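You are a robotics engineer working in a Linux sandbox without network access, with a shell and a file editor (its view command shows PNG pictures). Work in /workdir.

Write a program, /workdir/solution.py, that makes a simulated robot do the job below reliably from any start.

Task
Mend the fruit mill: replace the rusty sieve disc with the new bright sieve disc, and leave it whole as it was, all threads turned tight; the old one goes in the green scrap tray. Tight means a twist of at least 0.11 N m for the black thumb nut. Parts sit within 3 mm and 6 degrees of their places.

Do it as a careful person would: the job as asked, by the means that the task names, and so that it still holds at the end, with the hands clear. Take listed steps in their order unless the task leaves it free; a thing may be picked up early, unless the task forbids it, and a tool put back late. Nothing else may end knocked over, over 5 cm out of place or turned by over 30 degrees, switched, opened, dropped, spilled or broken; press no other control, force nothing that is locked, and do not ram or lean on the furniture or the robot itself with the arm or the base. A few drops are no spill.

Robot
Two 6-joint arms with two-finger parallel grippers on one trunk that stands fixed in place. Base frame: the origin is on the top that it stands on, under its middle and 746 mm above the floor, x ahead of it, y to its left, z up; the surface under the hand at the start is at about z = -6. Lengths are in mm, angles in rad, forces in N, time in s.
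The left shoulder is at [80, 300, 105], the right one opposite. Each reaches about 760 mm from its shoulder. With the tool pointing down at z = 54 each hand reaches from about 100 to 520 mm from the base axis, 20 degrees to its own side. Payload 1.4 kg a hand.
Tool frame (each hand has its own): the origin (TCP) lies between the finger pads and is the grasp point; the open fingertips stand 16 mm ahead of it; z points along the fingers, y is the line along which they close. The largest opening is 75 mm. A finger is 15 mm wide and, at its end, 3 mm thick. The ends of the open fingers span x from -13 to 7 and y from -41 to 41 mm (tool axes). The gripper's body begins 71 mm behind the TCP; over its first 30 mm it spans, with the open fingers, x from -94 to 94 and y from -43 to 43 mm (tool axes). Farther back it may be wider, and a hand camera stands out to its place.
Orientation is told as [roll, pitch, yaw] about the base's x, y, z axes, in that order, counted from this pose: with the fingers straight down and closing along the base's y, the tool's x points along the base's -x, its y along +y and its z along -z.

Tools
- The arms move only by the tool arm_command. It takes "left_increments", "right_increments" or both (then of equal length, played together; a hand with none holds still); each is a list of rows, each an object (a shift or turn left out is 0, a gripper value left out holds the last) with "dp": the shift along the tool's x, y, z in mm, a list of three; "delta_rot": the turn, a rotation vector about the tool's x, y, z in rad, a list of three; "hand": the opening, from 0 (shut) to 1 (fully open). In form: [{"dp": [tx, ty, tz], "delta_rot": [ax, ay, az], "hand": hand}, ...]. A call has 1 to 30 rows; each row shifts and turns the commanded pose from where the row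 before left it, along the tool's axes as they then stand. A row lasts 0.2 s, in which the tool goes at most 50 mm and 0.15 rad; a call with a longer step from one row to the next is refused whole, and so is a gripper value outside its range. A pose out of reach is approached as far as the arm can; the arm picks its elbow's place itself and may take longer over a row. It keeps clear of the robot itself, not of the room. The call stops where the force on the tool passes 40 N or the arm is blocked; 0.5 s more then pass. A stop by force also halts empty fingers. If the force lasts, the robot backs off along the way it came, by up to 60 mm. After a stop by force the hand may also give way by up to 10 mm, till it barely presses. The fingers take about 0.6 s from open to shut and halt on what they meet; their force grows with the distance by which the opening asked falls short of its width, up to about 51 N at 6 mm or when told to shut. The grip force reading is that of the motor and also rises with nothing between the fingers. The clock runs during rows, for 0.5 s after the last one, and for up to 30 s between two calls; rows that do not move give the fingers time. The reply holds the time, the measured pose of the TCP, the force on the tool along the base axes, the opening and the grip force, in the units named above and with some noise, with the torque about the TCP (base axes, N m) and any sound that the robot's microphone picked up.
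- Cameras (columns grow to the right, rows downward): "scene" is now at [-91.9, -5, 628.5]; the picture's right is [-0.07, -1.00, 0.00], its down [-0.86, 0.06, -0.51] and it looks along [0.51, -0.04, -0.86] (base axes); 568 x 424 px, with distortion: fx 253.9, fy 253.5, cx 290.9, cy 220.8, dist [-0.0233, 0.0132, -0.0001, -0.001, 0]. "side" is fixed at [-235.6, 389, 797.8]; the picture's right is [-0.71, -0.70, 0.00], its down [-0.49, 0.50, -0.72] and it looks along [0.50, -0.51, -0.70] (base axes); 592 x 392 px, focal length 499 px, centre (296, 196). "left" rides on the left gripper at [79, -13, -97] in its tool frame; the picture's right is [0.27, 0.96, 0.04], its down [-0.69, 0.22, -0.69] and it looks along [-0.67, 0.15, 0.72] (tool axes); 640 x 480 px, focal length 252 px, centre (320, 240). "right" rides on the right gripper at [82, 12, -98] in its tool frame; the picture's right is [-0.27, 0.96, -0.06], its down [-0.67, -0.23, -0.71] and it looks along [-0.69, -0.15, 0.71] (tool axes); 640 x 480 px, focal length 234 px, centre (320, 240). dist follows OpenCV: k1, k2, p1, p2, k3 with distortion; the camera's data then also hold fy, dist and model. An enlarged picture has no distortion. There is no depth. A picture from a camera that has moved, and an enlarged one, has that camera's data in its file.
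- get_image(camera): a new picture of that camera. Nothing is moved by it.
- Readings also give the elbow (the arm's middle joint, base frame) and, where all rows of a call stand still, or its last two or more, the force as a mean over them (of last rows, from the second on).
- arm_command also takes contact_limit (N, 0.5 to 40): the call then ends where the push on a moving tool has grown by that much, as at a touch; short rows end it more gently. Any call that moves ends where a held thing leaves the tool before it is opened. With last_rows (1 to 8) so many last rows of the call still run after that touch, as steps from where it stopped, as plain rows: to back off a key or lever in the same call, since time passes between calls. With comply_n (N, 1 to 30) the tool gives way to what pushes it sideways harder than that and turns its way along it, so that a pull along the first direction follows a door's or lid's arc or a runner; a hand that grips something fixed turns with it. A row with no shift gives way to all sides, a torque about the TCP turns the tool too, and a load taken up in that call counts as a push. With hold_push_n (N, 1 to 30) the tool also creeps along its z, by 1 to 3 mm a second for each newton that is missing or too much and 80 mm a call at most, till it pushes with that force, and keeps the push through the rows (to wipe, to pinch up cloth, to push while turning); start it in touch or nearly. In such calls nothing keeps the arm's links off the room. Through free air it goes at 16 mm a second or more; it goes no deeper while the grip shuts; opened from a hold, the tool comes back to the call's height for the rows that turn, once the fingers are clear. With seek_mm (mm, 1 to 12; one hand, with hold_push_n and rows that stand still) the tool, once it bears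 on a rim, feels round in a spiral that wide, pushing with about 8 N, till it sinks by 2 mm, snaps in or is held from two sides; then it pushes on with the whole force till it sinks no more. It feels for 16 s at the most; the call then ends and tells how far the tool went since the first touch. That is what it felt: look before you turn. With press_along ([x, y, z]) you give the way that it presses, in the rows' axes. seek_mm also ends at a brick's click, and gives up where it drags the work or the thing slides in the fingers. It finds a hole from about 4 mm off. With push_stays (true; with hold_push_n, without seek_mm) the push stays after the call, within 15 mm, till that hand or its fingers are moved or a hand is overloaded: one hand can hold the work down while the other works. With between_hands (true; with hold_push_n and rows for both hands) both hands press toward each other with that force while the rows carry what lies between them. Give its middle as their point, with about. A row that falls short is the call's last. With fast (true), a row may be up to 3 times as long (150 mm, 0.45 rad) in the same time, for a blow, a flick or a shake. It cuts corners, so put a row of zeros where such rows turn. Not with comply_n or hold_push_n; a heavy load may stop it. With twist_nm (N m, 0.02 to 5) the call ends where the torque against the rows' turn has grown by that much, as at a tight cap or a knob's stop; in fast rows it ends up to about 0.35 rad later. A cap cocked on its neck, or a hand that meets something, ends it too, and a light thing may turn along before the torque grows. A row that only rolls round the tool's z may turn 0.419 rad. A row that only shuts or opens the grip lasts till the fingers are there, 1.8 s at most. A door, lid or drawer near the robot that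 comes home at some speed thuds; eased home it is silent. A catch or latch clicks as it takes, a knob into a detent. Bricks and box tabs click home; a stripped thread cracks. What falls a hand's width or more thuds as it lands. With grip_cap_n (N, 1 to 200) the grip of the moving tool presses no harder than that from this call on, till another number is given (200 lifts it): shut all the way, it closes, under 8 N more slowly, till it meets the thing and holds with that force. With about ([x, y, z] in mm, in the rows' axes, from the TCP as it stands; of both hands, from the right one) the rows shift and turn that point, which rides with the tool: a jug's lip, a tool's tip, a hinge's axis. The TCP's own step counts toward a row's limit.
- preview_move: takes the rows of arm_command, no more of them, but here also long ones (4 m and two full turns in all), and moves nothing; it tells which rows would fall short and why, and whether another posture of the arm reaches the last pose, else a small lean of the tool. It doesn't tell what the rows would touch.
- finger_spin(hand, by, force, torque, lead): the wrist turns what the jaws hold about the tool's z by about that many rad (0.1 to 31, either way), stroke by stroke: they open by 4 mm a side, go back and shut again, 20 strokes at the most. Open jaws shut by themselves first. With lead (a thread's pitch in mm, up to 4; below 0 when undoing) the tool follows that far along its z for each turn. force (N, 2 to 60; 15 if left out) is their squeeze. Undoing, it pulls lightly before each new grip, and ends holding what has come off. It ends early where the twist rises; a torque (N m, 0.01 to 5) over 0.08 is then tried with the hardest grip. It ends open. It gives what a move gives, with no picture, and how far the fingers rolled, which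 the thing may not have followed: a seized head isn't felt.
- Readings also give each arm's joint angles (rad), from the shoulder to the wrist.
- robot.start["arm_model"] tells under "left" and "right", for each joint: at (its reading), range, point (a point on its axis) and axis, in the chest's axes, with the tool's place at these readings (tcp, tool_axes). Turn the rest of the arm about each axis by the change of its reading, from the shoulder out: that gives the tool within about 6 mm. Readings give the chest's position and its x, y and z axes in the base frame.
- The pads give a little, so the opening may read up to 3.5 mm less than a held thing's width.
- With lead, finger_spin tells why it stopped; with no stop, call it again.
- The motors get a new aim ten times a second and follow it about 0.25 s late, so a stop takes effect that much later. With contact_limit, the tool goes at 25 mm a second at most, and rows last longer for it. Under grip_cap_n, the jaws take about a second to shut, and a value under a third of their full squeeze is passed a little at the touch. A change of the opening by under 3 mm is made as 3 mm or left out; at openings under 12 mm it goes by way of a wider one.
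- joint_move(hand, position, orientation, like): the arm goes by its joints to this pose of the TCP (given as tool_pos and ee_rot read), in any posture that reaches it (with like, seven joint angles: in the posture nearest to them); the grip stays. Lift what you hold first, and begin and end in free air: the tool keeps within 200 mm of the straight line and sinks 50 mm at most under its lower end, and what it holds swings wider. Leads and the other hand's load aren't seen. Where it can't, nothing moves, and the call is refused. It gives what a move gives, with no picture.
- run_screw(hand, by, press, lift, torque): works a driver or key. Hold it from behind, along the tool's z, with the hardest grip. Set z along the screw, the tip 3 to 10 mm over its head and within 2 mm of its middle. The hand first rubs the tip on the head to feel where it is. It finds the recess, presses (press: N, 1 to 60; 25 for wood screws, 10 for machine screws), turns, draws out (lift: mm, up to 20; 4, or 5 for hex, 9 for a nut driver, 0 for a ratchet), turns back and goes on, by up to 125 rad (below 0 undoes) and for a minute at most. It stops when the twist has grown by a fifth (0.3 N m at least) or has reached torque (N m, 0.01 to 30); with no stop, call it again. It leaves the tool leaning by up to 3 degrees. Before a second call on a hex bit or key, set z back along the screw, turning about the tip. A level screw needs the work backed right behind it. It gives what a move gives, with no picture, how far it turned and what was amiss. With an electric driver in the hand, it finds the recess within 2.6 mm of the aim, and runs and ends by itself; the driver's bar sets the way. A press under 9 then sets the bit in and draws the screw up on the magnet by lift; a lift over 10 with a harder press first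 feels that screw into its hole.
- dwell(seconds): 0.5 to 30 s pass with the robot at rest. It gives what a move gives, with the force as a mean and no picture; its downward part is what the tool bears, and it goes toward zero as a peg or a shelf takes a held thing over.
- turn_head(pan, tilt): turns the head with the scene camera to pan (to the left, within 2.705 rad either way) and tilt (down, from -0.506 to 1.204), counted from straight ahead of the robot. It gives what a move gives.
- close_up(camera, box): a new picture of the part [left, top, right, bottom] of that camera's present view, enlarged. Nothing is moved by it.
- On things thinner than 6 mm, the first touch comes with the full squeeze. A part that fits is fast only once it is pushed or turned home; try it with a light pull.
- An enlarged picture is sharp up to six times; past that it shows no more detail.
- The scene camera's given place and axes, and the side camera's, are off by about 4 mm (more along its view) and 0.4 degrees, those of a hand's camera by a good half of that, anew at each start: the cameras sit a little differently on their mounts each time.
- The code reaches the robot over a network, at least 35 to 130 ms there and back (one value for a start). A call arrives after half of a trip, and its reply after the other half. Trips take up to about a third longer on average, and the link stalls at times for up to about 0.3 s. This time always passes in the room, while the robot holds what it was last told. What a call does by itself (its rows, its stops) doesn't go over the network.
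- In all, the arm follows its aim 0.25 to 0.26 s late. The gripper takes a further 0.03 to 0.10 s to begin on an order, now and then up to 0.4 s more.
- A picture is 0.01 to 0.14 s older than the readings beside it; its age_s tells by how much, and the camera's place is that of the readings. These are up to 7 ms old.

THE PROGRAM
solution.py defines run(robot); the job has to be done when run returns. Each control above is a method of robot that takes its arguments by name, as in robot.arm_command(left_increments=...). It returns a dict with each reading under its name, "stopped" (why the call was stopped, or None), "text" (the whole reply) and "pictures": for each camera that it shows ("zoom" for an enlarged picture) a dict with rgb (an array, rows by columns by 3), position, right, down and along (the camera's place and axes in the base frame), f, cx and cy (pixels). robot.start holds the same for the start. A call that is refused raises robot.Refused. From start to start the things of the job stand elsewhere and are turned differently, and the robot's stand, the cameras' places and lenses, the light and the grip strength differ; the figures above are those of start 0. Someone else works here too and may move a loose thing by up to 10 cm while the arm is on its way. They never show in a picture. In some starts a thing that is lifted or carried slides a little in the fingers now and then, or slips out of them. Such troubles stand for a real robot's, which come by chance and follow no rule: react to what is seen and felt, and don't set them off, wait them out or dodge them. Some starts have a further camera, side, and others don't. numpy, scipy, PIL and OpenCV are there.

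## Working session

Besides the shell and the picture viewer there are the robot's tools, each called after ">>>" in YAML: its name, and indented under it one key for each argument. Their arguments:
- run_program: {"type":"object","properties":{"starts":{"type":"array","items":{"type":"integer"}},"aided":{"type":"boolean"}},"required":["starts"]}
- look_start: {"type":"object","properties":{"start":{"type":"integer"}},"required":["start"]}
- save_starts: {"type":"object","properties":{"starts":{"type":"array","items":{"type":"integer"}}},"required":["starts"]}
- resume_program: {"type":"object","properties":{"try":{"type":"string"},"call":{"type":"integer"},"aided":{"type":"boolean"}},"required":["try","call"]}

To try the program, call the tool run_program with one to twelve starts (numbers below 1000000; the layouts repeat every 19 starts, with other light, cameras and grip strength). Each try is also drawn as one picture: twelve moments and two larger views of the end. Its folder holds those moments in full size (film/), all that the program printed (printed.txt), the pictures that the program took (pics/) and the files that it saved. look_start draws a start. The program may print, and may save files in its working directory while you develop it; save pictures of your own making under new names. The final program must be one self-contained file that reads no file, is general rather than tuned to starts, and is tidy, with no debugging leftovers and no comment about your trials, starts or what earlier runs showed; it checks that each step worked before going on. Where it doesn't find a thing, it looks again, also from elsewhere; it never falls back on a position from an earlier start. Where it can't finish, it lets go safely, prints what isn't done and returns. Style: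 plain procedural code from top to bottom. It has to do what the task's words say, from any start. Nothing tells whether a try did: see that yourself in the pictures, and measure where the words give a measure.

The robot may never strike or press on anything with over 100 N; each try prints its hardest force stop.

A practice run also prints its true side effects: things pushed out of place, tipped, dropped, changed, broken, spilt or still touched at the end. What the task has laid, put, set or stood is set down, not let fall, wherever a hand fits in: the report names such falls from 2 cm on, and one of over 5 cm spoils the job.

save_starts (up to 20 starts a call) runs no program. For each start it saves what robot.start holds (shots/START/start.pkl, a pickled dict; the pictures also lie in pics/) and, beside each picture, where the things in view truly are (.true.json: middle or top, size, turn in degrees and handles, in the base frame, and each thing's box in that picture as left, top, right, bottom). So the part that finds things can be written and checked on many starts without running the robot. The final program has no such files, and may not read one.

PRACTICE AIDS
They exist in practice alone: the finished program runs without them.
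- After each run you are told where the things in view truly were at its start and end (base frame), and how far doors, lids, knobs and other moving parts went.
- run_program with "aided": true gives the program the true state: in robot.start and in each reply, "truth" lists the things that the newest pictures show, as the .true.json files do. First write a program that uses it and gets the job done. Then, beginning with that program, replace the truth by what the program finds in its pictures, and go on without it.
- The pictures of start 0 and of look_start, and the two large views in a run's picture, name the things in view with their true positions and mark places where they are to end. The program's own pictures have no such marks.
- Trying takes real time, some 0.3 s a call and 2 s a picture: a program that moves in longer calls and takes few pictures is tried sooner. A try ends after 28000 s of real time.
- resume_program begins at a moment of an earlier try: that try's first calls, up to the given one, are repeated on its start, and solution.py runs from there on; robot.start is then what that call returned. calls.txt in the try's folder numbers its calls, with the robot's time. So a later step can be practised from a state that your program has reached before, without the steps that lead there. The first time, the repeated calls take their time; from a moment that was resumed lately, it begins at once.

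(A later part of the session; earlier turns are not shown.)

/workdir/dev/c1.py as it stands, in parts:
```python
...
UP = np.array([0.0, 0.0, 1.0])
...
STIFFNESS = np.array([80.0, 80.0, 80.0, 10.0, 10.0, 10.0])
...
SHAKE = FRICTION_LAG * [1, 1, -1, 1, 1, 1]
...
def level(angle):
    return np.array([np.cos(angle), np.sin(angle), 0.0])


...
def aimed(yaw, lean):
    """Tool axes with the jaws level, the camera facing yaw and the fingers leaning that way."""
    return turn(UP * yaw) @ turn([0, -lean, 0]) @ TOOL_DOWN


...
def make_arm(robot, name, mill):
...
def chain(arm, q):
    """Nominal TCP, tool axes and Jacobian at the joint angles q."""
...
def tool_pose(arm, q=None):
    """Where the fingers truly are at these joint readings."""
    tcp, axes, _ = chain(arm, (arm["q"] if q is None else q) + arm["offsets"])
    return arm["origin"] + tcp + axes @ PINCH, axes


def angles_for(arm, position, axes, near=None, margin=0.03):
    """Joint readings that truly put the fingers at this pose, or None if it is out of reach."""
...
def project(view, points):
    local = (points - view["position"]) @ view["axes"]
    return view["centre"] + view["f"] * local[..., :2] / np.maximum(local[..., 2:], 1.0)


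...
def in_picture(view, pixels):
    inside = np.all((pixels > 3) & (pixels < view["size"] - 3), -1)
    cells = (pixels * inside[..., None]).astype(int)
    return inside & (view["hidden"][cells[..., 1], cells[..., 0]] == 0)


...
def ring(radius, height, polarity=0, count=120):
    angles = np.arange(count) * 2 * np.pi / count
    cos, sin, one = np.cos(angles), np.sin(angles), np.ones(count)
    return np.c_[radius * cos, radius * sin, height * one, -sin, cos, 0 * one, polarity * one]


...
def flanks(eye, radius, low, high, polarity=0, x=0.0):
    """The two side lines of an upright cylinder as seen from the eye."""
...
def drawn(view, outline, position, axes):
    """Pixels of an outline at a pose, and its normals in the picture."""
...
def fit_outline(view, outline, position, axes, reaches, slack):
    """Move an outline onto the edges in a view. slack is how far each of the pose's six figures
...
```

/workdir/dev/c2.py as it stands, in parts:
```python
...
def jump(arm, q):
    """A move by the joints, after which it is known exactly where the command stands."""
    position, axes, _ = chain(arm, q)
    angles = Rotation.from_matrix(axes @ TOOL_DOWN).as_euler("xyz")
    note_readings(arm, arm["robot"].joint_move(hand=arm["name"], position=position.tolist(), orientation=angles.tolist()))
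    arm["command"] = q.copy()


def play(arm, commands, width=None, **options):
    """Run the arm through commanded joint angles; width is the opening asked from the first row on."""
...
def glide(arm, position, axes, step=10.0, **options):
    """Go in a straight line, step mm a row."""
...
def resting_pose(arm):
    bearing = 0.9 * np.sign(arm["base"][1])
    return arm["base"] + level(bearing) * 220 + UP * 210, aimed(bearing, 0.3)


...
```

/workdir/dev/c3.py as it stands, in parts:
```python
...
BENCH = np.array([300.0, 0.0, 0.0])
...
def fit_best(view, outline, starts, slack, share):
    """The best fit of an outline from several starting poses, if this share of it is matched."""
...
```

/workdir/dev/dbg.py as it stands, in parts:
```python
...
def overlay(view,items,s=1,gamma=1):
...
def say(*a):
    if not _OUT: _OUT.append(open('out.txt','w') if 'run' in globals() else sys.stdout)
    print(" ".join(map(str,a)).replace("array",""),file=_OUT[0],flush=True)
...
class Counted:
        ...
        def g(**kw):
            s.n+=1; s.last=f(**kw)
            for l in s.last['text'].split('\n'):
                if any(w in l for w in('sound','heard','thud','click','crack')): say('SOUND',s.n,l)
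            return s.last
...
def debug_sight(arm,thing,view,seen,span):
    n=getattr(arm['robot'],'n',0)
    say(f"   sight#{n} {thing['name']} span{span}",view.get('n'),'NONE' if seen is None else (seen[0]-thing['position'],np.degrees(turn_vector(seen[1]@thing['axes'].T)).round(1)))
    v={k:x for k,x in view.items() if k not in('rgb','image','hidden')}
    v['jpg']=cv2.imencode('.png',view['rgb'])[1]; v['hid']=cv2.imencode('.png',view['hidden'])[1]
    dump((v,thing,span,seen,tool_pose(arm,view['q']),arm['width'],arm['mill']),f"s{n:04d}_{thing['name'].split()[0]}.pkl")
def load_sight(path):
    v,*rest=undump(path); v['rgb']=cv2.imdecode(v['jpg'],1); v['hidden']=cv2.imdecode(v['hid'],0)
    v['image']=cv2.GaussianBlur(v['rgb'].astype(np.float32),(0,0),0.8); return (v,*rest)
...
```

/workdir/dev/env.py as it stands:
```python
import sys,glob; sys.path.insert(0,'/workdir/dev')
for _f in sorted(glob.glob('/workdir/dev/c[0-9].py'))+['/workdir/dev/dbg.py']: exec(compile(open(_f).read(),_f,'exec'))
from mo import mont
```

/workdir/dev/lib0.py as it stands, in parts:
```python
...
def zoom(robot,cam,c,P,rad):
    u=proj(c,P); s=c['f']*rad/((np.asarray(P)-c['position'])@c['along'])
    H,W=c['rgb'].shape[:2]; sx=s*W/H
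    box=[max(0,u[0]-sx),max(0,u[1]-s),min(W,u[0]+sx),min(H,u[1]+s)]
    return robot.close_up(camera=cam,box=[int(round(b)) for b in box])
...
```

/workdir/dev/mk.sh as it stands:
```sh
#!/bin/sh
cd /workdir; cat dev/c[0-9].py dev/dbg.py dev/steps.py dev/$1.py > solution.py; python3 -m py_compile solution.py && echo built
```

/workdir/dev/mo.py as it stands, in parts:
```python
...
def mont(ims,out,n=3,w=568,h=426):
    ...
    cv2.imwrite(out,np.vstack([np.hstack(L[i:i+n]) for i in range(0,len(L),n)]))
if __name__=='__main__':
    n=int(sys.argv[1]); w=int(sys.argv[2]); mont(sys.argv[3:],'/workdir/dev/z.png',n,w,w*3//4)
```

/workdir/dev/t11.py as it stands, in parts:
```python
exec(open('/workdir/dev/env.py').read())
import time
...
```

```bash
cd /workdir; grep -v survey runs/016_start6/out.txt | sed -n '/s_unscrew/,$p' | cut -c1-170 | awk '/turned|pulled|shut nut|   mill|settled/{c++; if(c>22 && c<75) next} {print}'
```

```text
== s_unscrew 66 115.0
strokes 0.18 3.0
   mill (182, 111) [-0.77 -0.65 -1.  ]
   settled 0 [-0.66  0.7  -0.43] [-0. -1. -1. -3.  0. -3.]
   mill (178, 107) [1.73 0.62 1.3 ]
   sight#73 nut span5 (50, 92, 92) (([ 0.41, -0.53,  1.34]), ([ 0.1, -0. ,  0. ]))
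   on post [  0.41  -0.53 115.34]
   settled 1 [ 0.45 -0.6  -0.65] [-1. -8.  2. -4.  0. -4.]
  shut nut t137.3 p[321.31  33.17 121.05] lag[ -2 -12   5  -6  -1  -3] F[0.2, -1.5, -0.2] T[0.04, -0.01, 0.01] w26.6 g21.2
  turned t143.3 p[319.72  32.56 121.11] lag[-3 -4 -6  3  4 11] F[-1.7, 2.5, -0.3] T[-0.12, -0.04, -0.07] w26.6 g21.2
  pulled [-0.46  0.36  0.35] [('nut', [324.0, 42.0, 116.0], -63.0, 0), ('steel', [289.0, 66.0, 57.0], -34.0, 0), ('crank', [335.0, 35.0, 82.0], -34.0, 1)]
   mill (171, 103) [-0.35 -1.07  0.08]
   settled 1 [0.55 0.91 1.47] [ 1.  0.  0. -4. -3. -3.]
  shut nut t161.1 p[321.59  33.51 123.84] lag[ 2  3 -1 -2 -5 -2] F[-0.2, -0.5, 0.3] T[0.02, -0.06, -0.01] w26.9 g21.8
  turned t167.1 p[319.48  31.62 124.19] lag[-3 -1  1 -3  6 11] F[0.0, -0.4, 0.6] T[-0.1, 0.01, -0.11] w26.9 g21.9
  pulled [-0.88 -0.32  0.67] [('nut', [324.0, 42.0, 116.0], 109.0, 0), ('steel', [289.0, 66.0, 57.0], -34.0, 0), ('crank', [335.0, 35.0, 82.0], -34.0, 1)]
   mill (167, 103) [-0.28 -0.27  0.21]
   settled 1 [0.4  0.49 0.97] [ 2.  2.  2. -5. -4. -1.]
  shut nut t184.9 p[320.63  32.73 124.15] lag[ 2  2  4 -7 -4  1] F[-1.4, 1.8, -0.5] T[0.01, -0.01, -0.01] w26.9 g22.3
  turned t190.9 p[319.5   32.12 124.15] lag[ 1  4 -3  0  0 13] F[-3.2, 2.5, -0.3] T[-0.11, -0.08, -0.07] w26.9 g22.0
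  pulled [-0.6  -0.31  0.68] [('nut', [324.0, 42.0, 117.0], -80.0, 0), ('steel', [289.0, 66.0, 57.0], -34.0, 0), ('crank', [335.0, 35.0, 82.0], -34.0, 1)]
   mill (161, 102) [ 0.07 -0.19  0.14]
   settled 1 [ 0.38  0.25 -2.35] [ 3. -5.  2. -5. -4. -1.]
  shut nut t208.7 p[320.48  32.69 121.46] lag[ 3 -7 -1 -3 -4  0] F[1.0, 0.2, 0.1] T[0.04, -0.12, 0.02] w26.9 g20.9
  turned t214.7 p[319.55  31.71 121.23] lag[-1 -8  3 -3 -4 11] F[-2.3, 2.6, -0.2] T[-0.07, 0.07, -0.08] w26.9 g20.5
  pulled [-0.86 -0.05  0.84] [('nut', [324.0, 42.0, 118.0], 89.0, 0), ('steel', [289.0, 66.0, 57.0], -34.0, 0), ('crank', [335.0, 35.0, 82.0], -34.0, 1)]
   up 5 [-0.19  0.38 -1.21]
   sight#173 nut span10 (40, 61, 92) (([0.01, 0.22, 0.74]), ([ 0.2,  0. , -0. ]))
   held [0.07 0.22 7.07] 0.177 -0.001
== s_nutdown 174 392.4
   sight#176 nut span10 (36, 61, 92) (([ 0.06, -0.35, -0.21]), ([-0.2, -0.1,  0. ]))
   held [-0.19  0.26  7.35] 0.176 0.002
   down 6 [-0.33  0.53  1.11]
   down 12 [0.02 0.25 3.91]
   down 18 [ 0.74 -0.2   4.98]
   down 24 [ 0.54 -0.37  2.59]
   down 30 [ 0.73 -0.22  4.37]
   down 36 [ 0.73 -0.61  9.87]
  set down nut [ 0.9  -0.26 -1.61]
   sight#189 nut span8 (51, 92, 92) (([ 0.6 , -0.03, -2.39]), ([ 0.,  0., -0.]))
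[('nut', [353.0, 234.0, 1.0], -41.0, 0)]
== s_crankoff 191 426.7
crank stance 0.2405364800280534 0.0 0.2
   sight#199 crank span5 (162, 221, 221) (([-0.8 , -1.  ,  0.15]), ([ 0.8,  1.1, -2.2]))
   on post [-0.8  -1.   52.15]
  shut crank t451.0 p[319.51  31.55  89.15] lag[ 5 -1 -5  3 -1  1] F[-0.3, -1.0, -0.7] T[0.01, 0.01, -0.02] w20.8 g58.3
   up 20 [ 0.07  0.11 -3.57]
   up 41 [ 0.11  0.89 -3.55]
   up 61 [ 0.01  1.16 -1.64]
   up 82 [-0.45  1.7  -1.1 ]
   sight#208 crank span10 (109, 155, 221) (([-0.46, -0.55,  0.1 ]), ([0.2, 0.3, 0.2]))
   held [ 8.17  0.15 36.12] 0.232 -0.001
== s_scrap 210 468.0
tray 0.81206274 [ 316. -244.   14.]
tray by hand [ 316. -244.    4.] [ 320. -244.    4.] [('tray', [327.0, -235.0, 5.0], -76.0, 0)]
   sight#219 rusty disc span5 (102, 115, 0) (([1.01, 1.36, 0.21]), ([0.1, 0.2, 0. ]))
   on post [ 1.01  1.36 38.41]
  shut rusty disc t491.3 p[319.2   33.51  51.5 ] lag[ -2  10  11 -24   0  -2] F[0.8, 0.3, 2.1] T[0.16, -0.01, -0.02] w20.8 g58.7
   up 25 [ 0.49 -0.24 -9.54]
   up 50 [  0.05  -0.3  -10.77]
   up 75 [ 0.56 -1.03 -3.16]
   up 100 [ 2.96  3.09 -2.13]
   sight#227 rusty disc span10 (102, 111, 0) (([1.19, 1.42, 0.24]), ([-0.1, -0.2, -0. ]))
   held [ 0.72 -0.04 11.95] 0.245 -0.0
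   sight#230 rusty disc span10 (103, 111, 0) (([-0.05,  0.13,  0.06]), ([-0.,  0., -0.]))
   held [ 0.73 -0.04 11.92] 0.245 -0.0
   down 6 [ 0.31 -0.67  1.41]
   down 12 [ 1.02 -0.38  1.37]
   down 18 [ 0.86 -0.36  1.55]
   down 24 [0.58 0.07 1.93]
   down 30 [ 1.38 -0.02  3.48]
   down 36 [ 1.55 -0.22  9.16]
  set down rusty disc [ 1.69 -0.33 -2.59]
   sight#243 rusty disc span8 (127, 134, 0) (([-0.74, -0.22, -0.19]), ([-0.4,  1.1, -0. ]))
[('rusty', [323.0, -238.0, 7.0], -73.0, 0), ('tray', [327.0, -235.0, 5.0], -76.0, 0)]
```

```bash
cd /workdir; for s in 2 4; do head -30 runs/016_start$s/out.txt | grep -v '^ ' | cut -c1-150; done; for s in 3 8; do grep -A1 -B2 STOP runs/016_start$s/out.txt | cut -c1-500; done; tail -22 runs/016_start1/out.txt | head -12 | cut -c1-200
```

```text
== s_setup 0 0.0
mill 0.8818816 [276. -44.   0.]
fingers [ 2.42  0.36 -1.1 ] 0.9534883720930233
survey left [0.   0.23] (189, 112)
survey left [0.8  0.31] (132, 80)
survey left [0.9  0.31] (141, 90)
survey left [0.   0.43] (148, 88)
survey left [0.   0.27] (152, 93)
survey left [-0.8   0.31] (175, 109)
survey left [-0.9   0.31] (203, 116)
calibrated [-0.15 -0.28 -0.17  2.94 -0.41  2.32] [ 8.75  4.45 -1.26] 0.52 1.45
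fingers [ 4.11  0.06 -0.97] 0.8953488372093024
survey right [0.   0.19] (195, 112)
survey right [0.8  0.23] (160, 92)
survey right [1.1  0.31] (155, 92)
survey right [0.   0.35] (157, 93)
survey right [0.   0.15] (170, 101)
survey right [-0.8   0.23] (142, 91)
survey right [-1.1   0.31] (152, 115)
calibrated [ 0.09 -0.25 -0.13 -1.63 -0.53  1.07] [-5.92  4.06  3.1 ] 0.48 1.45
bearings [-76. -74.] [('steel', [263.0, -8.0, 55.0], -74.0, 0), ('crank', [278.0, -61.0, 80.0], -74.0, 1)]
tray 0.33802283 [ 280. -348.   14.]
Traceback (most recent call last):
== s_setup 0 0.0
mill 0.8842251 [302.  20.   0.]
fingers [ 1.3  -0.26 -0.97] 0.8604651162790697
survey left [0.   0.23] (138, 103)
survey left [0.8  0.27] (127, 83)
survey left [1.1  0.39] (137, 91)
survey left [0.   0.39] (150, 102)
survey left [0.   0.23] (160, 111)
survey left [-0.8   0.27] (145, 100)
survey left [-1.1   0.39] (150, 100)
calibrated [-0.12 -0.07 -0.04  3.87 -1.21  2.01] [10.27  0.99 -3.15] 0.56 1.95
fingers [ 4.56 -0.87 -0.42] 0.9069767441860465
survey right [0.   0.23] (191, 115)
survey right [0.8  0.31] (166, 112)
survey right [0.9  0.31] (210, 120)
survey right [0.   0.39] (149, 93)
survey right [0.   0.27] (192, 120)
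survey right [-0.8   0.31] (146, 100)
survey right [-0.9   0.31] (181, 120)
calibrated [ 0.21 -0.25 -0.04 -0.65  2.48 -1.42] [-10.9    9.17  -1.17] 0.51 1.43
Traceback (most recent call last):
STOP stopped in row 7 (left hand): the held thing left the tool; the commanded pose is now the measured one ["left joints allow a turn about the tool's z of: [2.094, -2.094]", 'stopped in row 7 (left hand): the held thing left the tool; the commanded pose is now the measured one'] t79.7 p[350.79 304.8   60.27] lag[   0   44  112 -161   -1    2] F[-0.3, 0.7, 0.6] T[-0.01, 0.0, -0.01] w0.0 g40.0
Traceback (most recent call last):
STOP stopped in row 6 (left hand): the held thing left the tool; the commanded pose is now the measured one ["left joints allow a turn about the tool's z of: [2.618, -1.745]", 'stopped in row 6 (left hand): the held thing left the tool; the commanded pose is now the measured one'] t76.9 p[287.55 267.97  57.48] lag[   2   52  121 -173   -2    1] F[-0.1, -0.4, 0.3] T[0.02, 0.01, 0.0] w0.0 g39.1
Traceback (most recent call last):
Traceback (most recent call last):
```

```bash
cd /workdir; for s in 0 6 7; do sed -n '/s_scrap/,$p' runs/016_start$s/out.txt | head -18| cut -c1-170; done; ls runs/016_start6/film runs/016_start6/pics | head -30 | tr '\n' ' '
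```

```text
== s_scrap 234 535.6
tray 0.83512044 [ 436. -368.   14.]
tray by hand [ 436. -368.    4.] [ 432. -368.    4.] [('tray', [436.0, -374.0, 5.0], -74.0, 0)]
   mill (162, 101) [ 1.81  3.2  -1.62]
   settled 1 [-0.98 -0.33  1.89] [-13.  14. -12.  -5.  -5. -15.]
   mill (140, 90) [-0.01  0.37  0.55]
   sight#244 rusty disc span5 (110, 121, 0) (([-0.09,  0.23, -0.37]), ([ 0.1, -0.1, -0. ]))
   on post [-0.09  0.23 37.83]
   settled 1 [ 0.65 -0.4   3.87] [-12.  25.  -5. -17.  -6. -14.]
  shut rusty disc t562.1 p[ 353.06 -139.73   50.9 ] lag[-11  29  -3 -17  -4 -13] F[-0.4, -0.8, 3.2] T[0.13, 0.0, 0.01] w20.6 g51.4
   up 20 [-0.49 -0.11 -9.28]
   up 40 [ -0.27   0.38 -12.39]
   up 60 [  0.57   0.43 -12.96]
   up 80 [  0.66   0.53 -13.05]
   up 100 [  0.87   0.49 -10.5 ]
   sight#253 rusty disc span10 (107, 113, 0) (([ 0.3 , -0.45, -1.06]), ([ 0.3, -0.1, -0. ]))
   held [ 3.63 -0.08 12.6 ] 0.203 -0.001
   sight#257 rusty disc span10 (108, 112, 0) (([-0.25,  0.23,  0.05]), ([0.1, 0.2, 0. ]))
== s_scrap 210 468.0
tray 0.81206274 [ 316. -244.   14.]
tray by hand [ 316. -244.    4.] [ 320. -244.    4.] [('tray', [327.0, -235.0, 5.0], -76.0, 0)]
   mill (155, 86) [0.27 1.64 0.57]
   settled 0 [-0.84  0.21  0.77] [-1.  2. -2.  1.  0. -0.]
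   mill (137, 82) [ 0.1  -0.62  0.61]
   sight#219 rusty disc span5 (102, 115, 0) (([1.01, 1.36, 0.21]), ([0.1, 0.2, 0. ]))
   on post [ 1.01  1.36 38.41]
   settled 1 [-1.96 -0.26  3.33] [ -2.   5.  10. -25.   2.  -2.]
  shut rusty disc t491.3 p[319.2   33.51  51.5 ] lag[ -2  10  11 -24   0  -2] F[0.8, 0.3, 2.1] T[0.16, -0.01, -0.02] w20.8 g58.7
   up 25 [ 0.49 -0.24 -9.54]
   up 50 [  0.05  -0.3  -10.77]
   up 75 [ 0.56 -1.03 -3.16]
   up 100 [ 2.96  3.09 -2.13]
   sight#227 rusty disc span10 (102, 111, 0) (([1.19, 1.42, 0.24]), ([-0.1, -0.2, -0. ]))
   held [ 0.72 -0.04 11.95] 0.245 -0.0
   sight#230 rusty disc span10 (103, 111, 0) (([-0.05,  0.13,  0.06]), ([-0.,  0., -0.]))
   held [ 0.73 -0.04 11.92] 0.245 -0.0
== s_scrap 221 498.5
tray 0.8143656 [ 332. -248.   14.]
tray by hand [ 332. -248.    4.] [ 336. -244.    4.] [('tray', [339.0, -247.0, 5.0], -78.0, 0)]
   mill (171, 97) [ 1.51  1.45 -0.81]
   settled 1 [-0.14 -1.91  0.69] [11.  1.  3. -9.  1. 12.]
   mill (154, 88) [-0.05  0.15  0.43]
   sight#231 rusty disc span5 (104, 118, 0) (([-1.35,  0.79, -0.  ]), ([ 0.1, -0.1,  0. ]))
   on post [-1.35  0.79 38.2 ]
   settled 1 [-0.58 -1.24  3.67] [ 11.  20.   6. -25.  -0.  11.]
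  shut rusty disc t525.1 p[255.5  -36.5   50.45] lag[ 13  23   8 -25   4  11] F[-1.3, -2.6, 3.6] T[0.04, 0.0, -0.01] w20.4 g56.5
   up 20 [-0.71  0.19 -8.94]
   up 40 [  0.36   0.34 -11.92]
   up 60 [  0.71   0.58 -12.81]
   up 80 [  0.81   0.7  -13.41]
   up 100 [ 1.57  1.01 -9.45]
   sight#240 rusty disc span10 (107, 116, 0) (([-0.19, -0.37, -0.62]), ([ 0.2, -0.1, -0. ]))
   held [ 1.68 -0.03 12.38] 0.193 0.003
   sight#244 rusty disc span10 (105, 110, 0) (([-0.22,  0.18, -0.02]), ([-0., -0.,  0.]))
runs/016_start6/film: 00_0s.png 01_22s.png 02_48s.png 03_73s.png 04_97s.png 05_129s.png 06_167s.png 07_215s.png 08_272s.png 09_345s.png 10_432s.png 11_530s.png  runs/016_start6/pics: 000_left.json 000_left.png 000_right.json 000_right.png 000_scene.json 000_scene.png 000_side.json 000_side.png 003_scene.json 003_scene.png 004_zoom.json 004_zoom.png 006_zoom.json 006_zoom.png 009_zoom.json 
```

View /workdir/runs/016_start6/film.png

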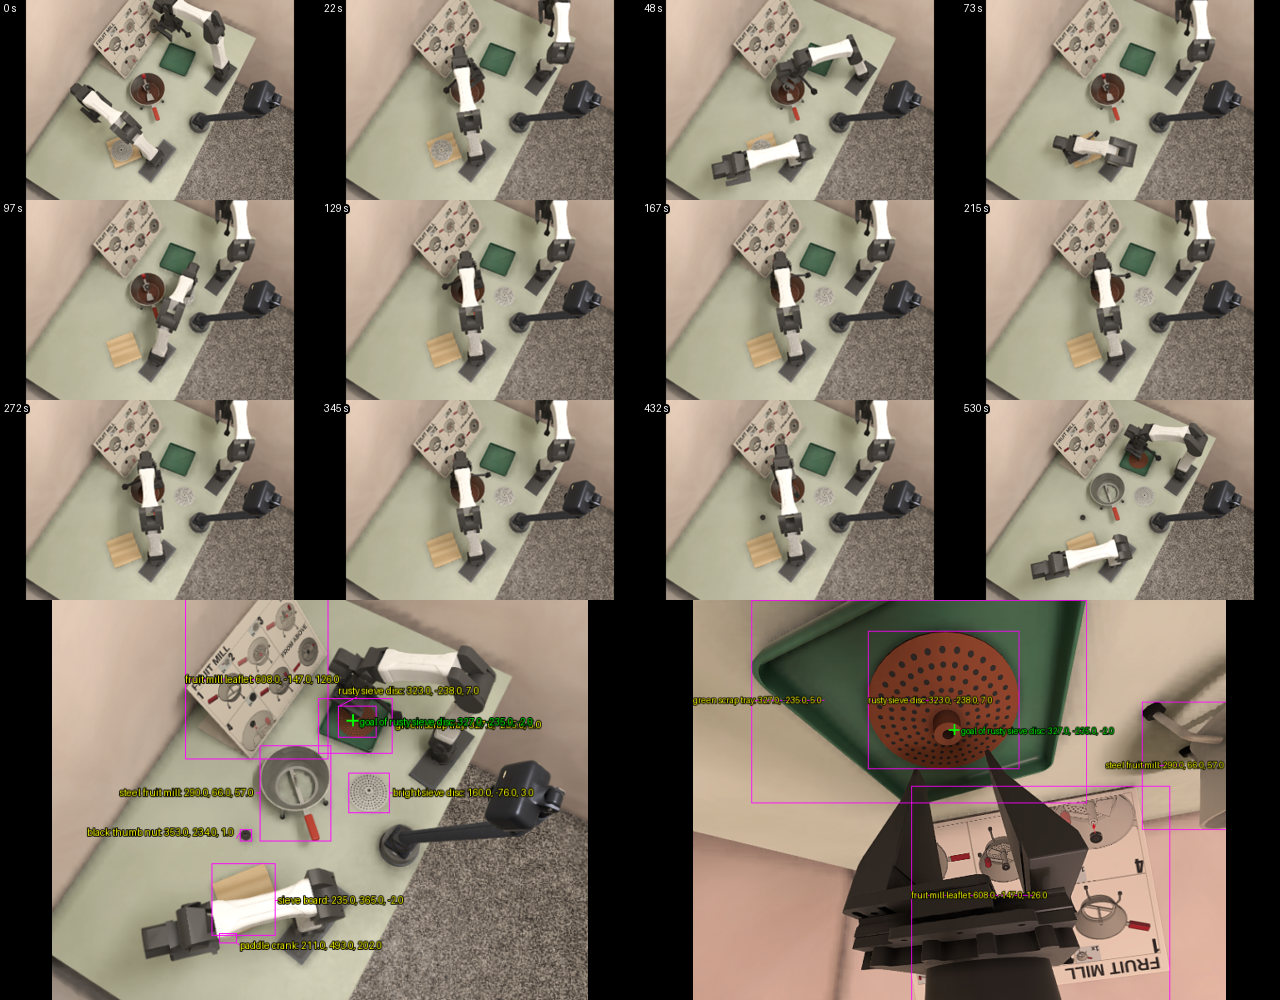

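```bash
cd /workdir; grep -E "settled|==" runs/016_start0/out.txt | cut -c1-100; grep -E "^(gripped|lifted|away|mid)" keep/012_start8/out.txt | sed 's/lag.*w2/w2/; s/array//g' | cut -c1-220
```

```text
== s_setup 0 0.0
== s_relay 39 61.1
   settled 0 [ 0.7   0.81 -0.59] [ 1. -4.  1. -1. -1. -1.]
   settled 0 [1.2  0.07 0.37] [ 1. -6.  3. -1. -2. -0.]
   settled 0 [ 0.72  0.62 -0.14] [ 3. -6.  3. -0. -3.  1.]
   settled 1 [-0.94  0.98 -0.77] [ 0. -7.  3. -6. -4.  0.]
== s_unscrew 78 138.6
   settled 0 [-0.08 -0.52 -1.43] [ 0. -2. -0. -0. -0.  0.]
   settled 1 [-0.37 -0.01 -0.39] [-0. -6. -2. -1. -0. -1.]
   settled 1 [0.01 0.64 0.52] [-2. -6.  1. -2. -0. -3.]
   settled 1 [0.11 0.33 1.69] [-3. -4.  3. -3.  1. -2.]
   settled 1 [-0.46  0.08  0.19] [-4. -3. -0. -4.  0. -4.]
   settled 0 [-0.59  0.19 -0.03] [-5. -2. -2. -3.  0. -5.]
   settled 1 [-0.08  0.21 -0.75] [-6.  4. -8. -1. -1. -8.]
   settled 0 [-0.25  0.72 -0.62] [-7.  4. -9.  1. -1. -7.]
   settled 1 [ 0.1  -0.08 -0.49] [ -9.   3.  -9.   1.  -1. -11.]
   settled 1 [ 0.02 -0.11  0.73] [ -9.   4. -11.  -0.  -1. -12.]
   settled 1 [0.09 0.24 1.32] [-10.   6. -13.  -0.  -1. -13.]
   settled 1 [ 0.14 -0.   -0.23] [-11.   5. -13.  -0.  -1. -14.]
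   settled 1 [-0.29  0.51  0.31] [-13.   7. -15.   1.  -1. -15.]
   settled 0 [-0.62 -0.06  0.01] [-13.   7. -14.  -1.  -1. -15.]
== s_nutdown 198 454.8
   settled 1 [ 0.62  0.87 -2.12] [-14. -16.  10. -10.  -7. -17.]
== s_crankoff 215 493.7
   settled 1 [ 1.02  0.72 -2.9 ] [  3. -16.  -6.  -3.  -1.   0.]
   settled 0 [ 0.18  0.57 -0.7 ] [  3. -18.  -2.  -8.  -1.   0.]
== s_scrap 234 535.6
   settled 1 [-0.98 -0.33  1.89] [-13.  14. -12.  -5.  -5. -15.]
   settled 1 [ 0.65 -0.4   3.87] [-12.  25.  -5. -17.  -6. -14.]
   settled 1 [-0.32 -1.43 -3.4 ] [ -2.  14. -25.   1.  -5.  -5.]
gripped t41.9 p[288.73 273.54  18.08] lag[-1 -1  1 -5 -3 -1] F[-1.5, 0.8, 0.0] T[0.06, -0.07, -0.04] w19.8 g57.9 ([287.0, 275.0, 9.0], ([4., 1., 8.]), 0) (([ 1.98, -0.26, 19.17]), ([-17.89,  -0.86, -54.43]))
lifted t43.7 p[289.31 274.    67.42] lag[ 0 -3 -4  4 -4 -2] F[-0.2, 0.3, -1.4] T[0.01, -0.05, -0.04] w19.8 g58.4 ([288.0, 275.0, 58.0], ([4., 1., 9.]), 0) (([ 2.03,  0.05, 18.86]), ([-17.87,  -0.81, -54.44]))
away t48.9 p[199.52 475.37 182.38] lag[-13   0  12 -15 -10 -13] F[1.7, 0.4, 2.5] T[-0.06, 0.07, 0.06] w19.4 g56.3 ([196.0, 482.0, 166.0], ([ 2.,  7., 17.]), 2) (([ 3.44, -0.71, 21.12]), ([-14.27,   3.39, -55.39]))
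mid t61.6 p[327.26 153.03 198.31] lag[  8   8 -14   7   3   8] F[-4.0, 2.2, -5.6] T[-0.06, -0.03, -0.05] w19.4 g56.6 ([325.0, 153.0, 184.0], ([ 6., -1., 13.]), 1) (([ 3.52, -0.22, 24.01]), ([-17.92,   0.29, -54.43]))
away t66.7 p[198.8  475.66 180.43] lag[-12  -7   9 -16 -14 -13] F[3.1, 1.6, 2.5] T[-0.02, 0.07, 0.04] w19.4 g56.4 ([195.0, 482.0, 163.0], ([ 2.,  7., 18.]), 2) (([ 3.43, -0.61, 21.06]), ([-14.31,   3.39, -55.38]))
mid t79.3 p[326.45 153.04 197.7 ] lag[ 10   9 -18   7   8   4] F[-2.5, 3.2, -3.6] T[-0.05, 0.01, -0.03] w19.4 g56.7 ([324.0, 152.0, 183.0], ([ 6., -2., 14.]), 1) (([ 2.4 , -0.5 , 23.49]), ([-13.74,  -0.27, -55.63]))
away t84.3 p[199.11 476.16 180.02] lag[-12 -10  10 -16 -14 -13] F[3.1, 0.5, 1.7] T[-0.07, 0.09, 0.02] w19.4 g56.4 ([195.0, 482.0, 163.0], ([ 3.,  7., 17.]), 2) (([ 3.61, -0.65, 20.92]), ([-14.3 ,   3.39, -55.38]))
mid t96.9 p[326.57 153.66 197.3 ] lag[ 12  11 -22  10   9   6] F[-4.4, 3.1, -6.2] T[-0.08, -0.05, -0.06] w19.4 g55.5 ([324.0, 153.0, 178.0], ([ 8., -2., 18.]), 2) (([ 3.55, -0.6 , 25.94]), ([-13.81,   1.64, -55.59]))
```

```bash
cd /workdir; cat dev/mo.py; cat > dev/vs.py <<'EOF'
exec(open('/workdir/dev/env.py').read())
def show(files,cols=4,w=400,refit=False,gamma=0.6):
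    ims=[]
    for f in files:
        v,thing,span,seen,tp,width,mill=load_sight(f)
        if refit: v.pop('fit',None); seen=thing['fit'](v,thing,span)
        im=overlay(v,[v['fit']+(in_picture(v,drawn(v,*v['fit'])[0]),)] if 'fit' in v else [],gamma=gamma)
        if span>20 and 'fit' in v:
            c=project(v,v['fit'][1]+UP*7).astype(int); h=int(30*v['f']/np.linalg.norm(v['fit'][1]-v['position']))
            im=cv2.resize(cv2.getRectSubPix(im,(h*8//3,h*2),tuple(map(float,c))),(640,480))
        cv2.putText(im,f"{f.split('/')[-2]} {f.split('/')[-1][:5]} {v.get('n')} {'-' if seen is None else np.round(seen[0]-thing['position'],1)}",(4,20),0,0.55,(0,255,255),2)
        ims.append(cv2.resize(im,(w,w*3//4),interpolation=cv2.INTER_AREA))
    ims+=[ims[0]*0]*(-len(ims)%cols)
    cv2.imwrite('/workdir/dev/z.png',np.vstack([np.hstack(ims[k:k+cols]) for k in range(0,len(ims),cols)]))
if __name__=='__main__': show(sys.argv[4:],int(sys.argv[1]),int(sys.argv[2]),sys.argv[3]=='r')
EOF
python3 dev/vs.py 4 420 n runs/016_start1/s*nut.pkl runs/016_start6/s*nut.pkl runs/016_start0/s*nut.pkl
```

```text
import cv2,sys,numpy as np
def mont(ims,out,n=3,w=568,h=426):
    L=[]
    for im in ims:
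        if isinstance(im,str):
            nm=im.split('/')[-1]; im=cv2.imread(im)
        else: nm=''
        s=min(w/im.shape[1],h/im.shape[0]); im=cv2.resize(im,None,fx=s,fy=s,interpolation=cv2.INTER_AREA if s<1 else cv2.INTER_CUBIC)
        c=np.zeros((h,w,3),np.uint8); c[:im.shape[0],:im.shape[1]]=im[:h,:w]
        cv2.putText(c,nm,(4,14),0,0.45,(0,0,255),1); L.append(c)
    while len(L)%n: L.append(np.zeros_like(L[0]))
    cv2.imwrite(out,np.vstack([np.hstack(L[i:i+n]) for i in range(0,len(L),n)]))
if __name__=='__main__':
    n=int(sys.argv[1]); w=int(sys.argv[2]); mont(sys.argv[3:],'/workdir/dev/z.png',n,w,w*3//4)
```

View /workdir/dev/z.png

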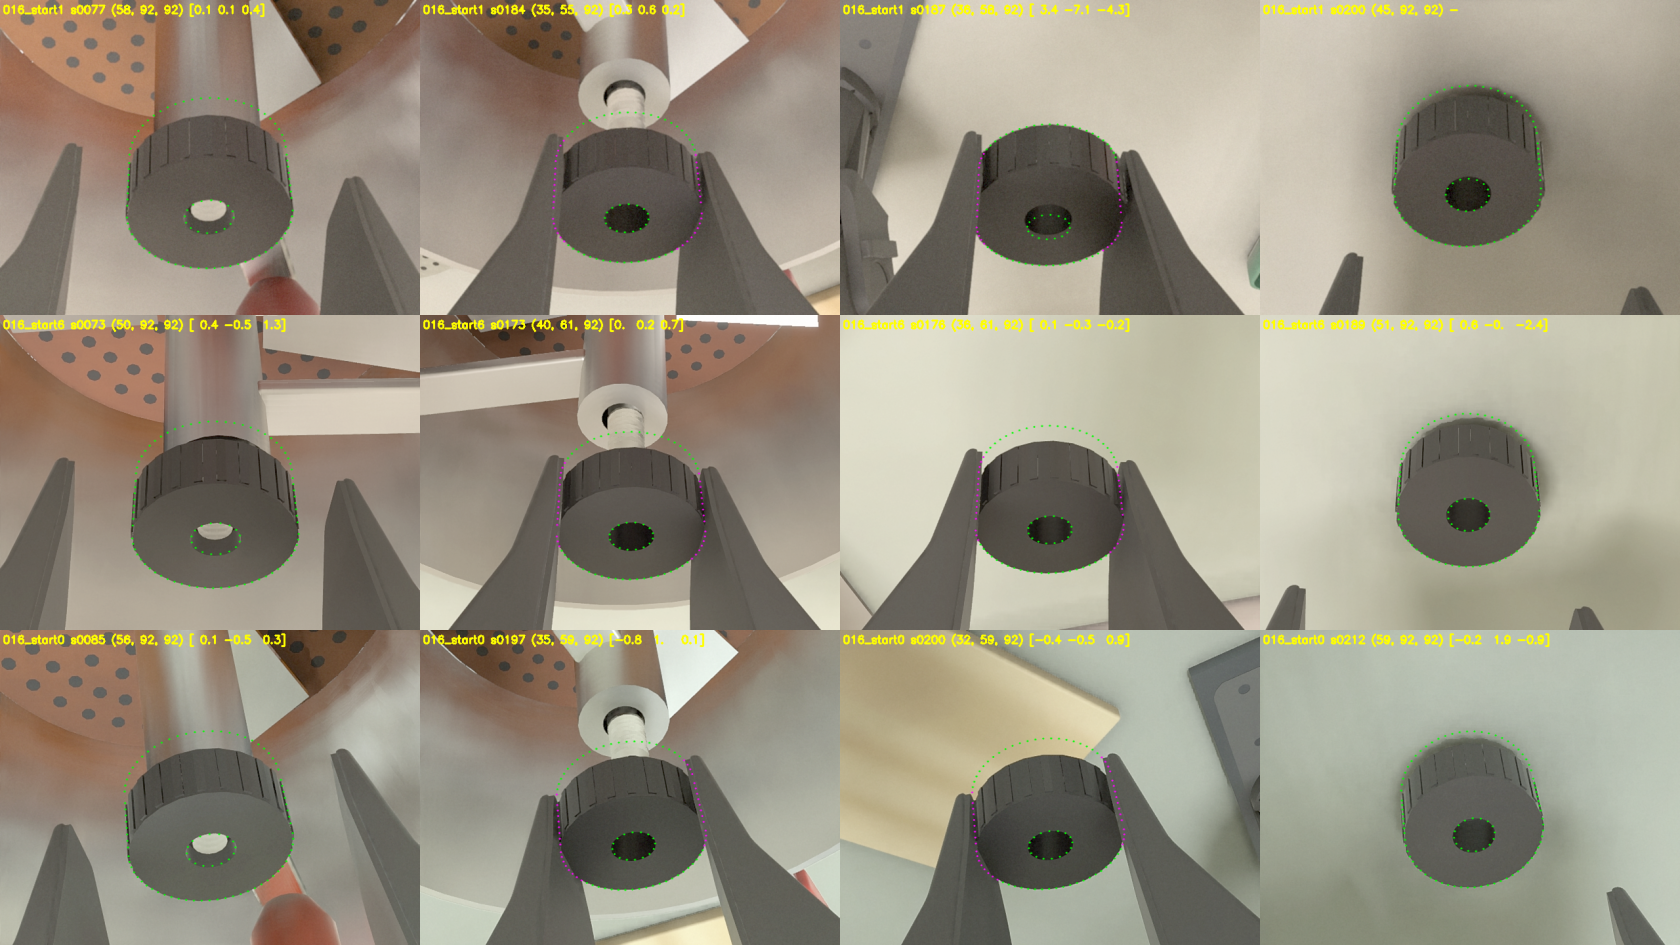

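```bash
cd /workdir; cat > dev/t14.py <<'EOF'
exec(open('/workdir/dev/env.py').read())
D=[load_sight(f) for f in sorted(glob.glob('/workdir/runs/016_*/s*nut.pkl'))]
def model(eye,R,h,b):
    top, bottom = ring(R, 14, 1, 60), ring(R, h, 1, 60)
    near = top[:, :2] @ eye[:2] > R ** 2
    return np.vstack([top[~near], bottom[near], flanks(eye, R, 5, 13, 1), ring(b, 14, 0, 16)])
for R in (13.6,13.9,14.2):
  for h in (3.8,4.1,4.4):
    for b in (4.0,4.2):
        c=[];d=[]
        for v,t,span,seen,tp,w,mill in D:
            p,A=t['position'],t['axes']
            if t['held'] and abs(t['held'][0][0])>4: continue
            o=model((v['position']-p)@A,R,h,b)
            r=fit_best(v,o,[(p,A)],[3,3,3,.03,.03,0],0)
            r=fit_outline(v,o,*r,(3,2),[3,3,3,.03,.03,0]); c.append(r[2]/v['n'][1]); d.append((r[0]-p)@v['axes'][:,2])
        print(R,h,b,np.mean(c).round(3),np.median(d).round(2))
EOF
python3 dev/t14.py; python3 dev/vs.py 3 560 n runs/016_start*/s*crank.pkl
```

```text
13.6 3.8 4.0 0.607 -4.06
13.6 3.8 4.2 0.688 -3.3
13.6 4.1 4.0 0.541 -4.27
13.6 4.1 4.2 0.692 -4.16
13.6 4.4 4.0 0.582 -4.94
13.6 4.4 4.2 0.692 -5.31
13.9 3.8 4.0 0.545 -1.7
13.9 3.8 4.2 0.614 -1.44
13.9 4.1 4.0 0.541 -1.94
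13.9 4.1 4.2 0.646 -2.07
13.9 4.4 4.0 0.581 -2.37
13.9 4.4 4.2 0.638 -3.1
14.2 3.8 4.0 0.532 0.74
14.2 3.8 4.2 0.549 0.72
14.2 4.1 4.0 0.567 0.55
14.2 4.1 4.2 0.599 0.47
14.2 4.4 4.0 0.606 -0.08
14.2 4.4 4.2 0.627 -0.78
```

View /workdir/dev/z.png

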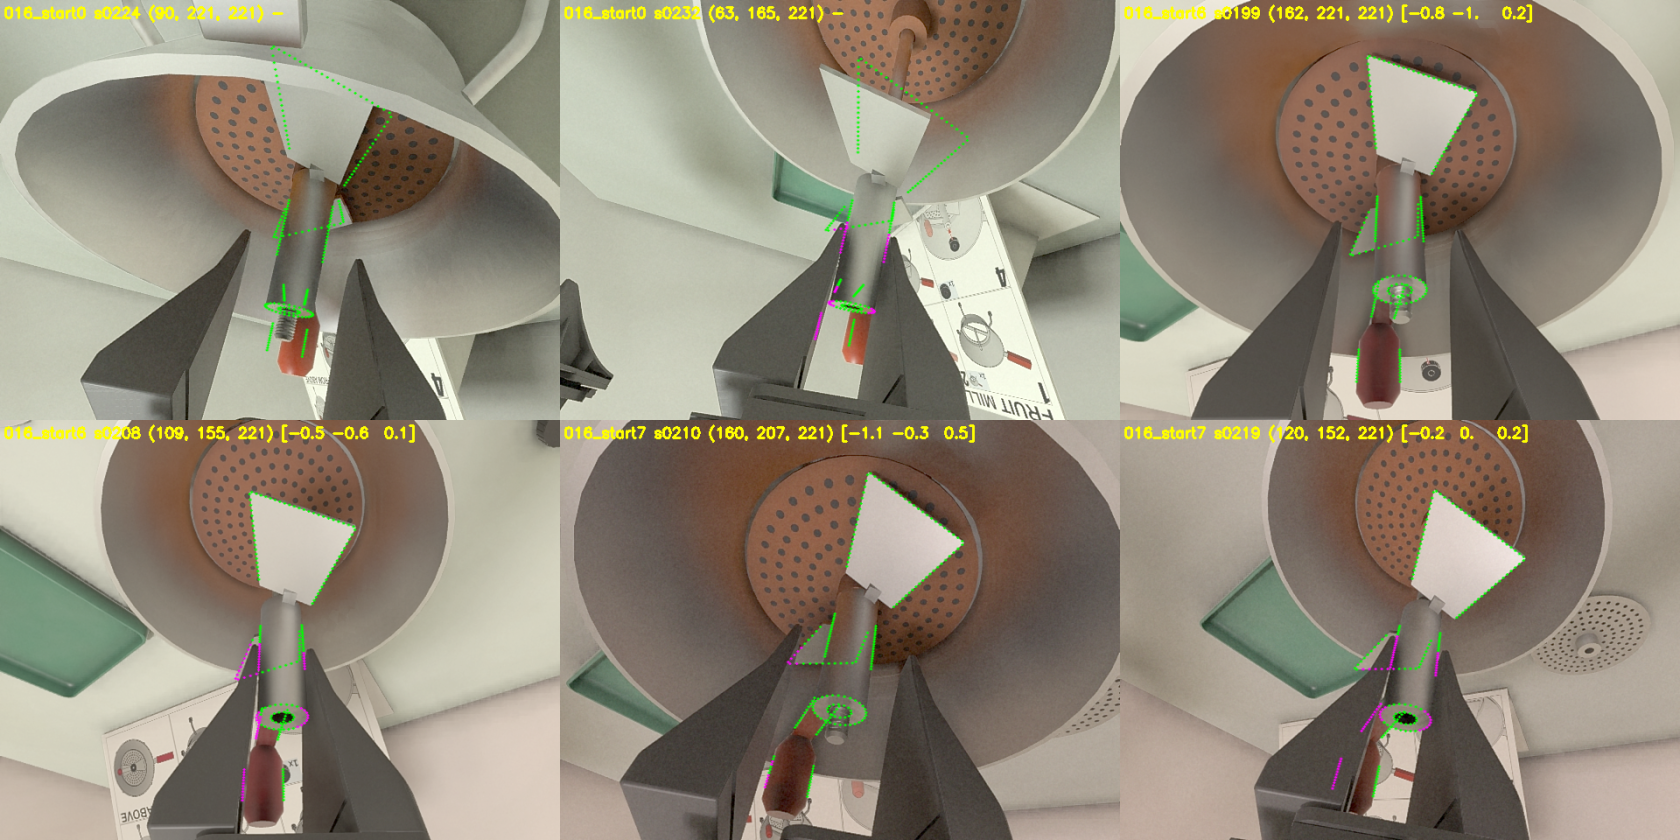

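```bash
cd /workdir; grep -h -E "^bearings" runs/016_*/out.txt; grep -E "pulled" runs/016_start0/out.txt | tail -1; grep -A14 "crank stance" runs/016_start0/out.txt | cut -c1-150; sed -i 's/for R in (13.6,13.9,14.2)/for R in (14.0,14.2)/; s/for h in (3.8,4.1,4.4)/for h in (4.0,4.3,4.6)/; s/for b in (4.0,4.2)/for b in (4.3,4.5)/' dev/t14.py; python3 dev/t14.py
cat > dev/t15.py <<'EOF'
exec(open('/workdir/dev/env.py').read())
ims=[]
for s in (0,4,2):
    fs=sorted(glob.glob(f'/workdir/runs/016_start{s}/pics/*zoom.png'))
    for f in (fs[1],fs[3],fs[9],fs[12]):
        im=cv2.imread(f); c=np.log(cv2.GaussianBlur(im[:,:,::-1].astype(np.float32),(0,0),1.5)+10)
        r=c[...,0]-2*c[...,1]+c[...,2]
        ims+=[im,cv2.applyColorMap(np.clip(r*255,0,255).astype(np.uint8),cv2.COLORMAP_JET)]
mont(ims,'/workdir/dev/z.png',8,210,158)
EOF
python3 dev/t15.py
```

```text
bearings [-50. -64.] [('steel', [329.0, -112.0, 57.0], -51.0, 0), ('crank', [364.0, -154.0, 83.0], -51.0, 1)]
bearings [-114. -116.] [('steel', [261.0, 45.0, 59.0], -116.0, 0), ('crank', [237.0, -5.0, 84.0], -116.0, 1)]
bearings [-76. -74.] [('steel', [263.0, -8.0, 55.0], -74.0, 0), ('crank', [278.0, -61.0, 80.0], -74.0, 1)]
bearings [-146. -166.] [('steel', [299.0, 53.0, 60.0], -158.0, 0), ('crank', [248.0, 33.0, 86.0], -158.0, 1)]
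bearings [-32. -32.] [('steel', [289.0, 66.0, 57.0], -34.0, 0), ('crank', [335.0, 35.0, 82.0], -34.0, 1)]
bearings [-46. -38.] [('steel', [230.0, -7.0, 57.0], -48.0, 0), ('crank', [267.0, -48.0, 83.0], -48.0, 1)]
bearings [-58. -52.] [('steel', [300.0, -32.0, 54.0], -59.0, 0), ('crank', [328.0, -79.0, 79.0], -59.0, 1)]
  pulled [0.93 0.21 7.62] [('nut', [357.0, -144.0, 132.0], 11.0, 0), ('steel', [329.0, -112.0, 57.0], -50.0, 0), ('crank', [363.0, -154.0, 83.0], -50.0, 1)]
crank stance -0.13163589147387267 0.0 0.56
   mill (133, 75) [-2.51 -2.09 -0.64]
   settled 1 [ 1.02  0.72 -2.9 ] [  3. -16.  -6.  -3.  -1.   0.]
   mill (138, 89) [ 0.92 -1.01  1.78]
   sight#224 crank span5 (90, 221, 221) NONE
  NOT SEEN ON POST crank
   on post [ 0.  0. 52.]
   settled 0 [ 0.18  0.57 -0.7 ] [  3. -18.  -2.  -8.  -1.   0.]
  shut crank t518.4 p[ 350.16 -142.89   88.81] lag[  4 -21   1 -11   1  -1] F[4.3, -4.3, -0.3] T[0.07, 0.03, -0.05] w20.3 g50.7
   up 19 [0.26 1.11 1.22]
   up 39 [-0.51  1.62 10.79]
   up 58 [-0.81  1.78 11.53]
   up 78 [-0.29  1.87 11.65]
   sight#232 crank span10 (63, 165, 221) NONE
  NOT SEEN IN HAND crank
14.0 4.0 4.3 0.696 -1.17
14.0 4.0 4.5 0.571 -1.21
14.0 4.3 4.3 0.686 -2.26
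14.0 4.3 4.5 0.606 -1.46
14.0 4.6 4.3 0.613 -2.86
14.0 4.6 4.5 0.616 -2.12
14.2 4.0 4.3 0.669 0.29
14.2 4.0 4.5 0.61 0.48
14.2 4.3 4.3 0.633 -0.86
14.2 4.3 4.5 0.595 -0.1
14.2 4.6 4.3 0.581 -1.83
14.2 4.6 4.5 0.597 -0.7
```

View /workdir/dev/z.png

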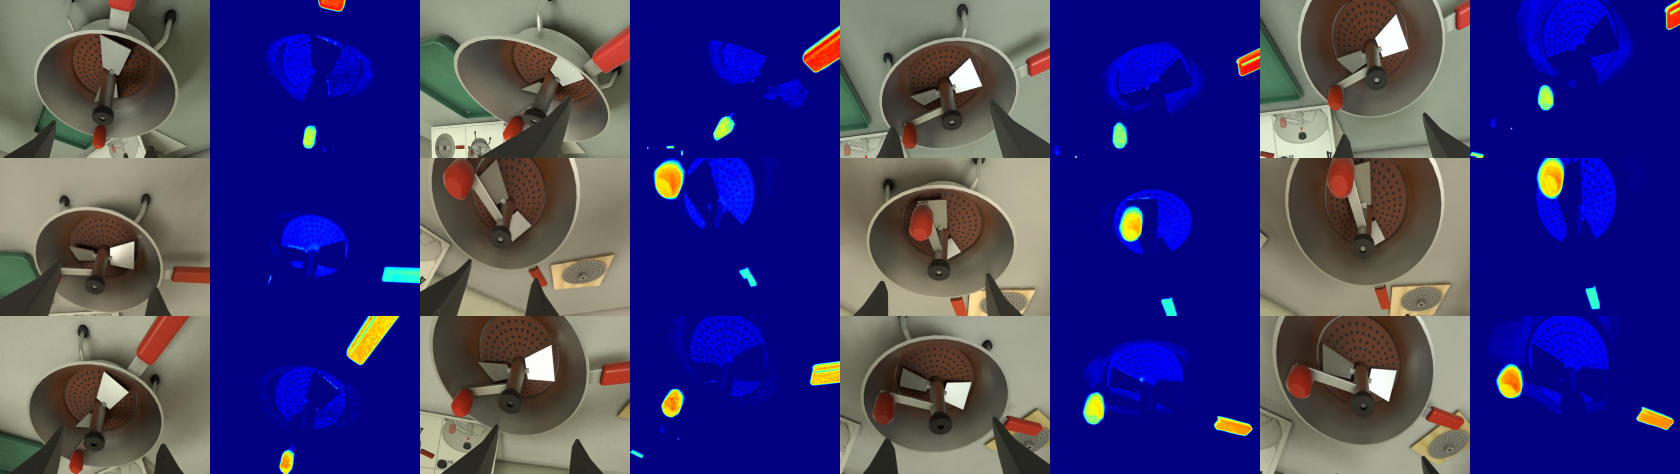

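```bash
cd /workdir; cat > dev/e12.py <<'EOF'
def run(robot):
    mill=dict(position=BENCH,handle=0.0)
    arms=[make_arm(robot,h,mill) for h in('left','right')]
    for a in arms: jump(a,angles_for(a,*resting_pose(a)))
    a=arms[0]
    pats=dict(A=np.linspace(2.2,.8,12),a=-np.linspace(2.2,.8,12),B=np.linspace(2.2,.3,20),b=-np.linspace(2.2,.3,20),C=np.linspace(1.5,.5,12),D=np.linspace(3,1,16))
    for r,lean in((300,.2),(420,.3),(530,.56)):
        P=a['base']+level(0.2)*r+UP*146; A=aimed(0.2,lean); q=angles_for(a,P,A); jump(a,q)
        for name,pat in pats.items():
            for dz in (20,-20):
                glide(a,P+UP*dz,A); glide(a,P,A); g=tool_pose(a)[0]-P
                play(a,[q+SHAKE*s*(-1)**k for k,s in enumerate(pat)]+[q])
                J=chain(a,a['q'])[2]; R=a['reply']; tau=J[:3].T@R['left_wrist_force']/1000+J[3:].T@R['left_ft_torque']
                say(r,name,dz,'glide',g.round(1),'settle',(tool_pose(a)[0]-P).round(1),np.round((q-a['q'])*1000).astype(int),np.round(-tau/STIFFNESS*1000).astype(int))
        for dz in (20,-20):
            glide(a,P+UP*dz,A); glide(a,P,A,4,shake=1.0); g=tool_pose(a)[0]-P
            glide(a,P+UP*dz*.3,A); glide(a,P,A,2,shake=1.5); say(r,'shaken glide',dz,g.round(1),(tool_pose(a)[0]-P).round(1))
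EOF
dev/mk.sh e12
```

```text
built
```

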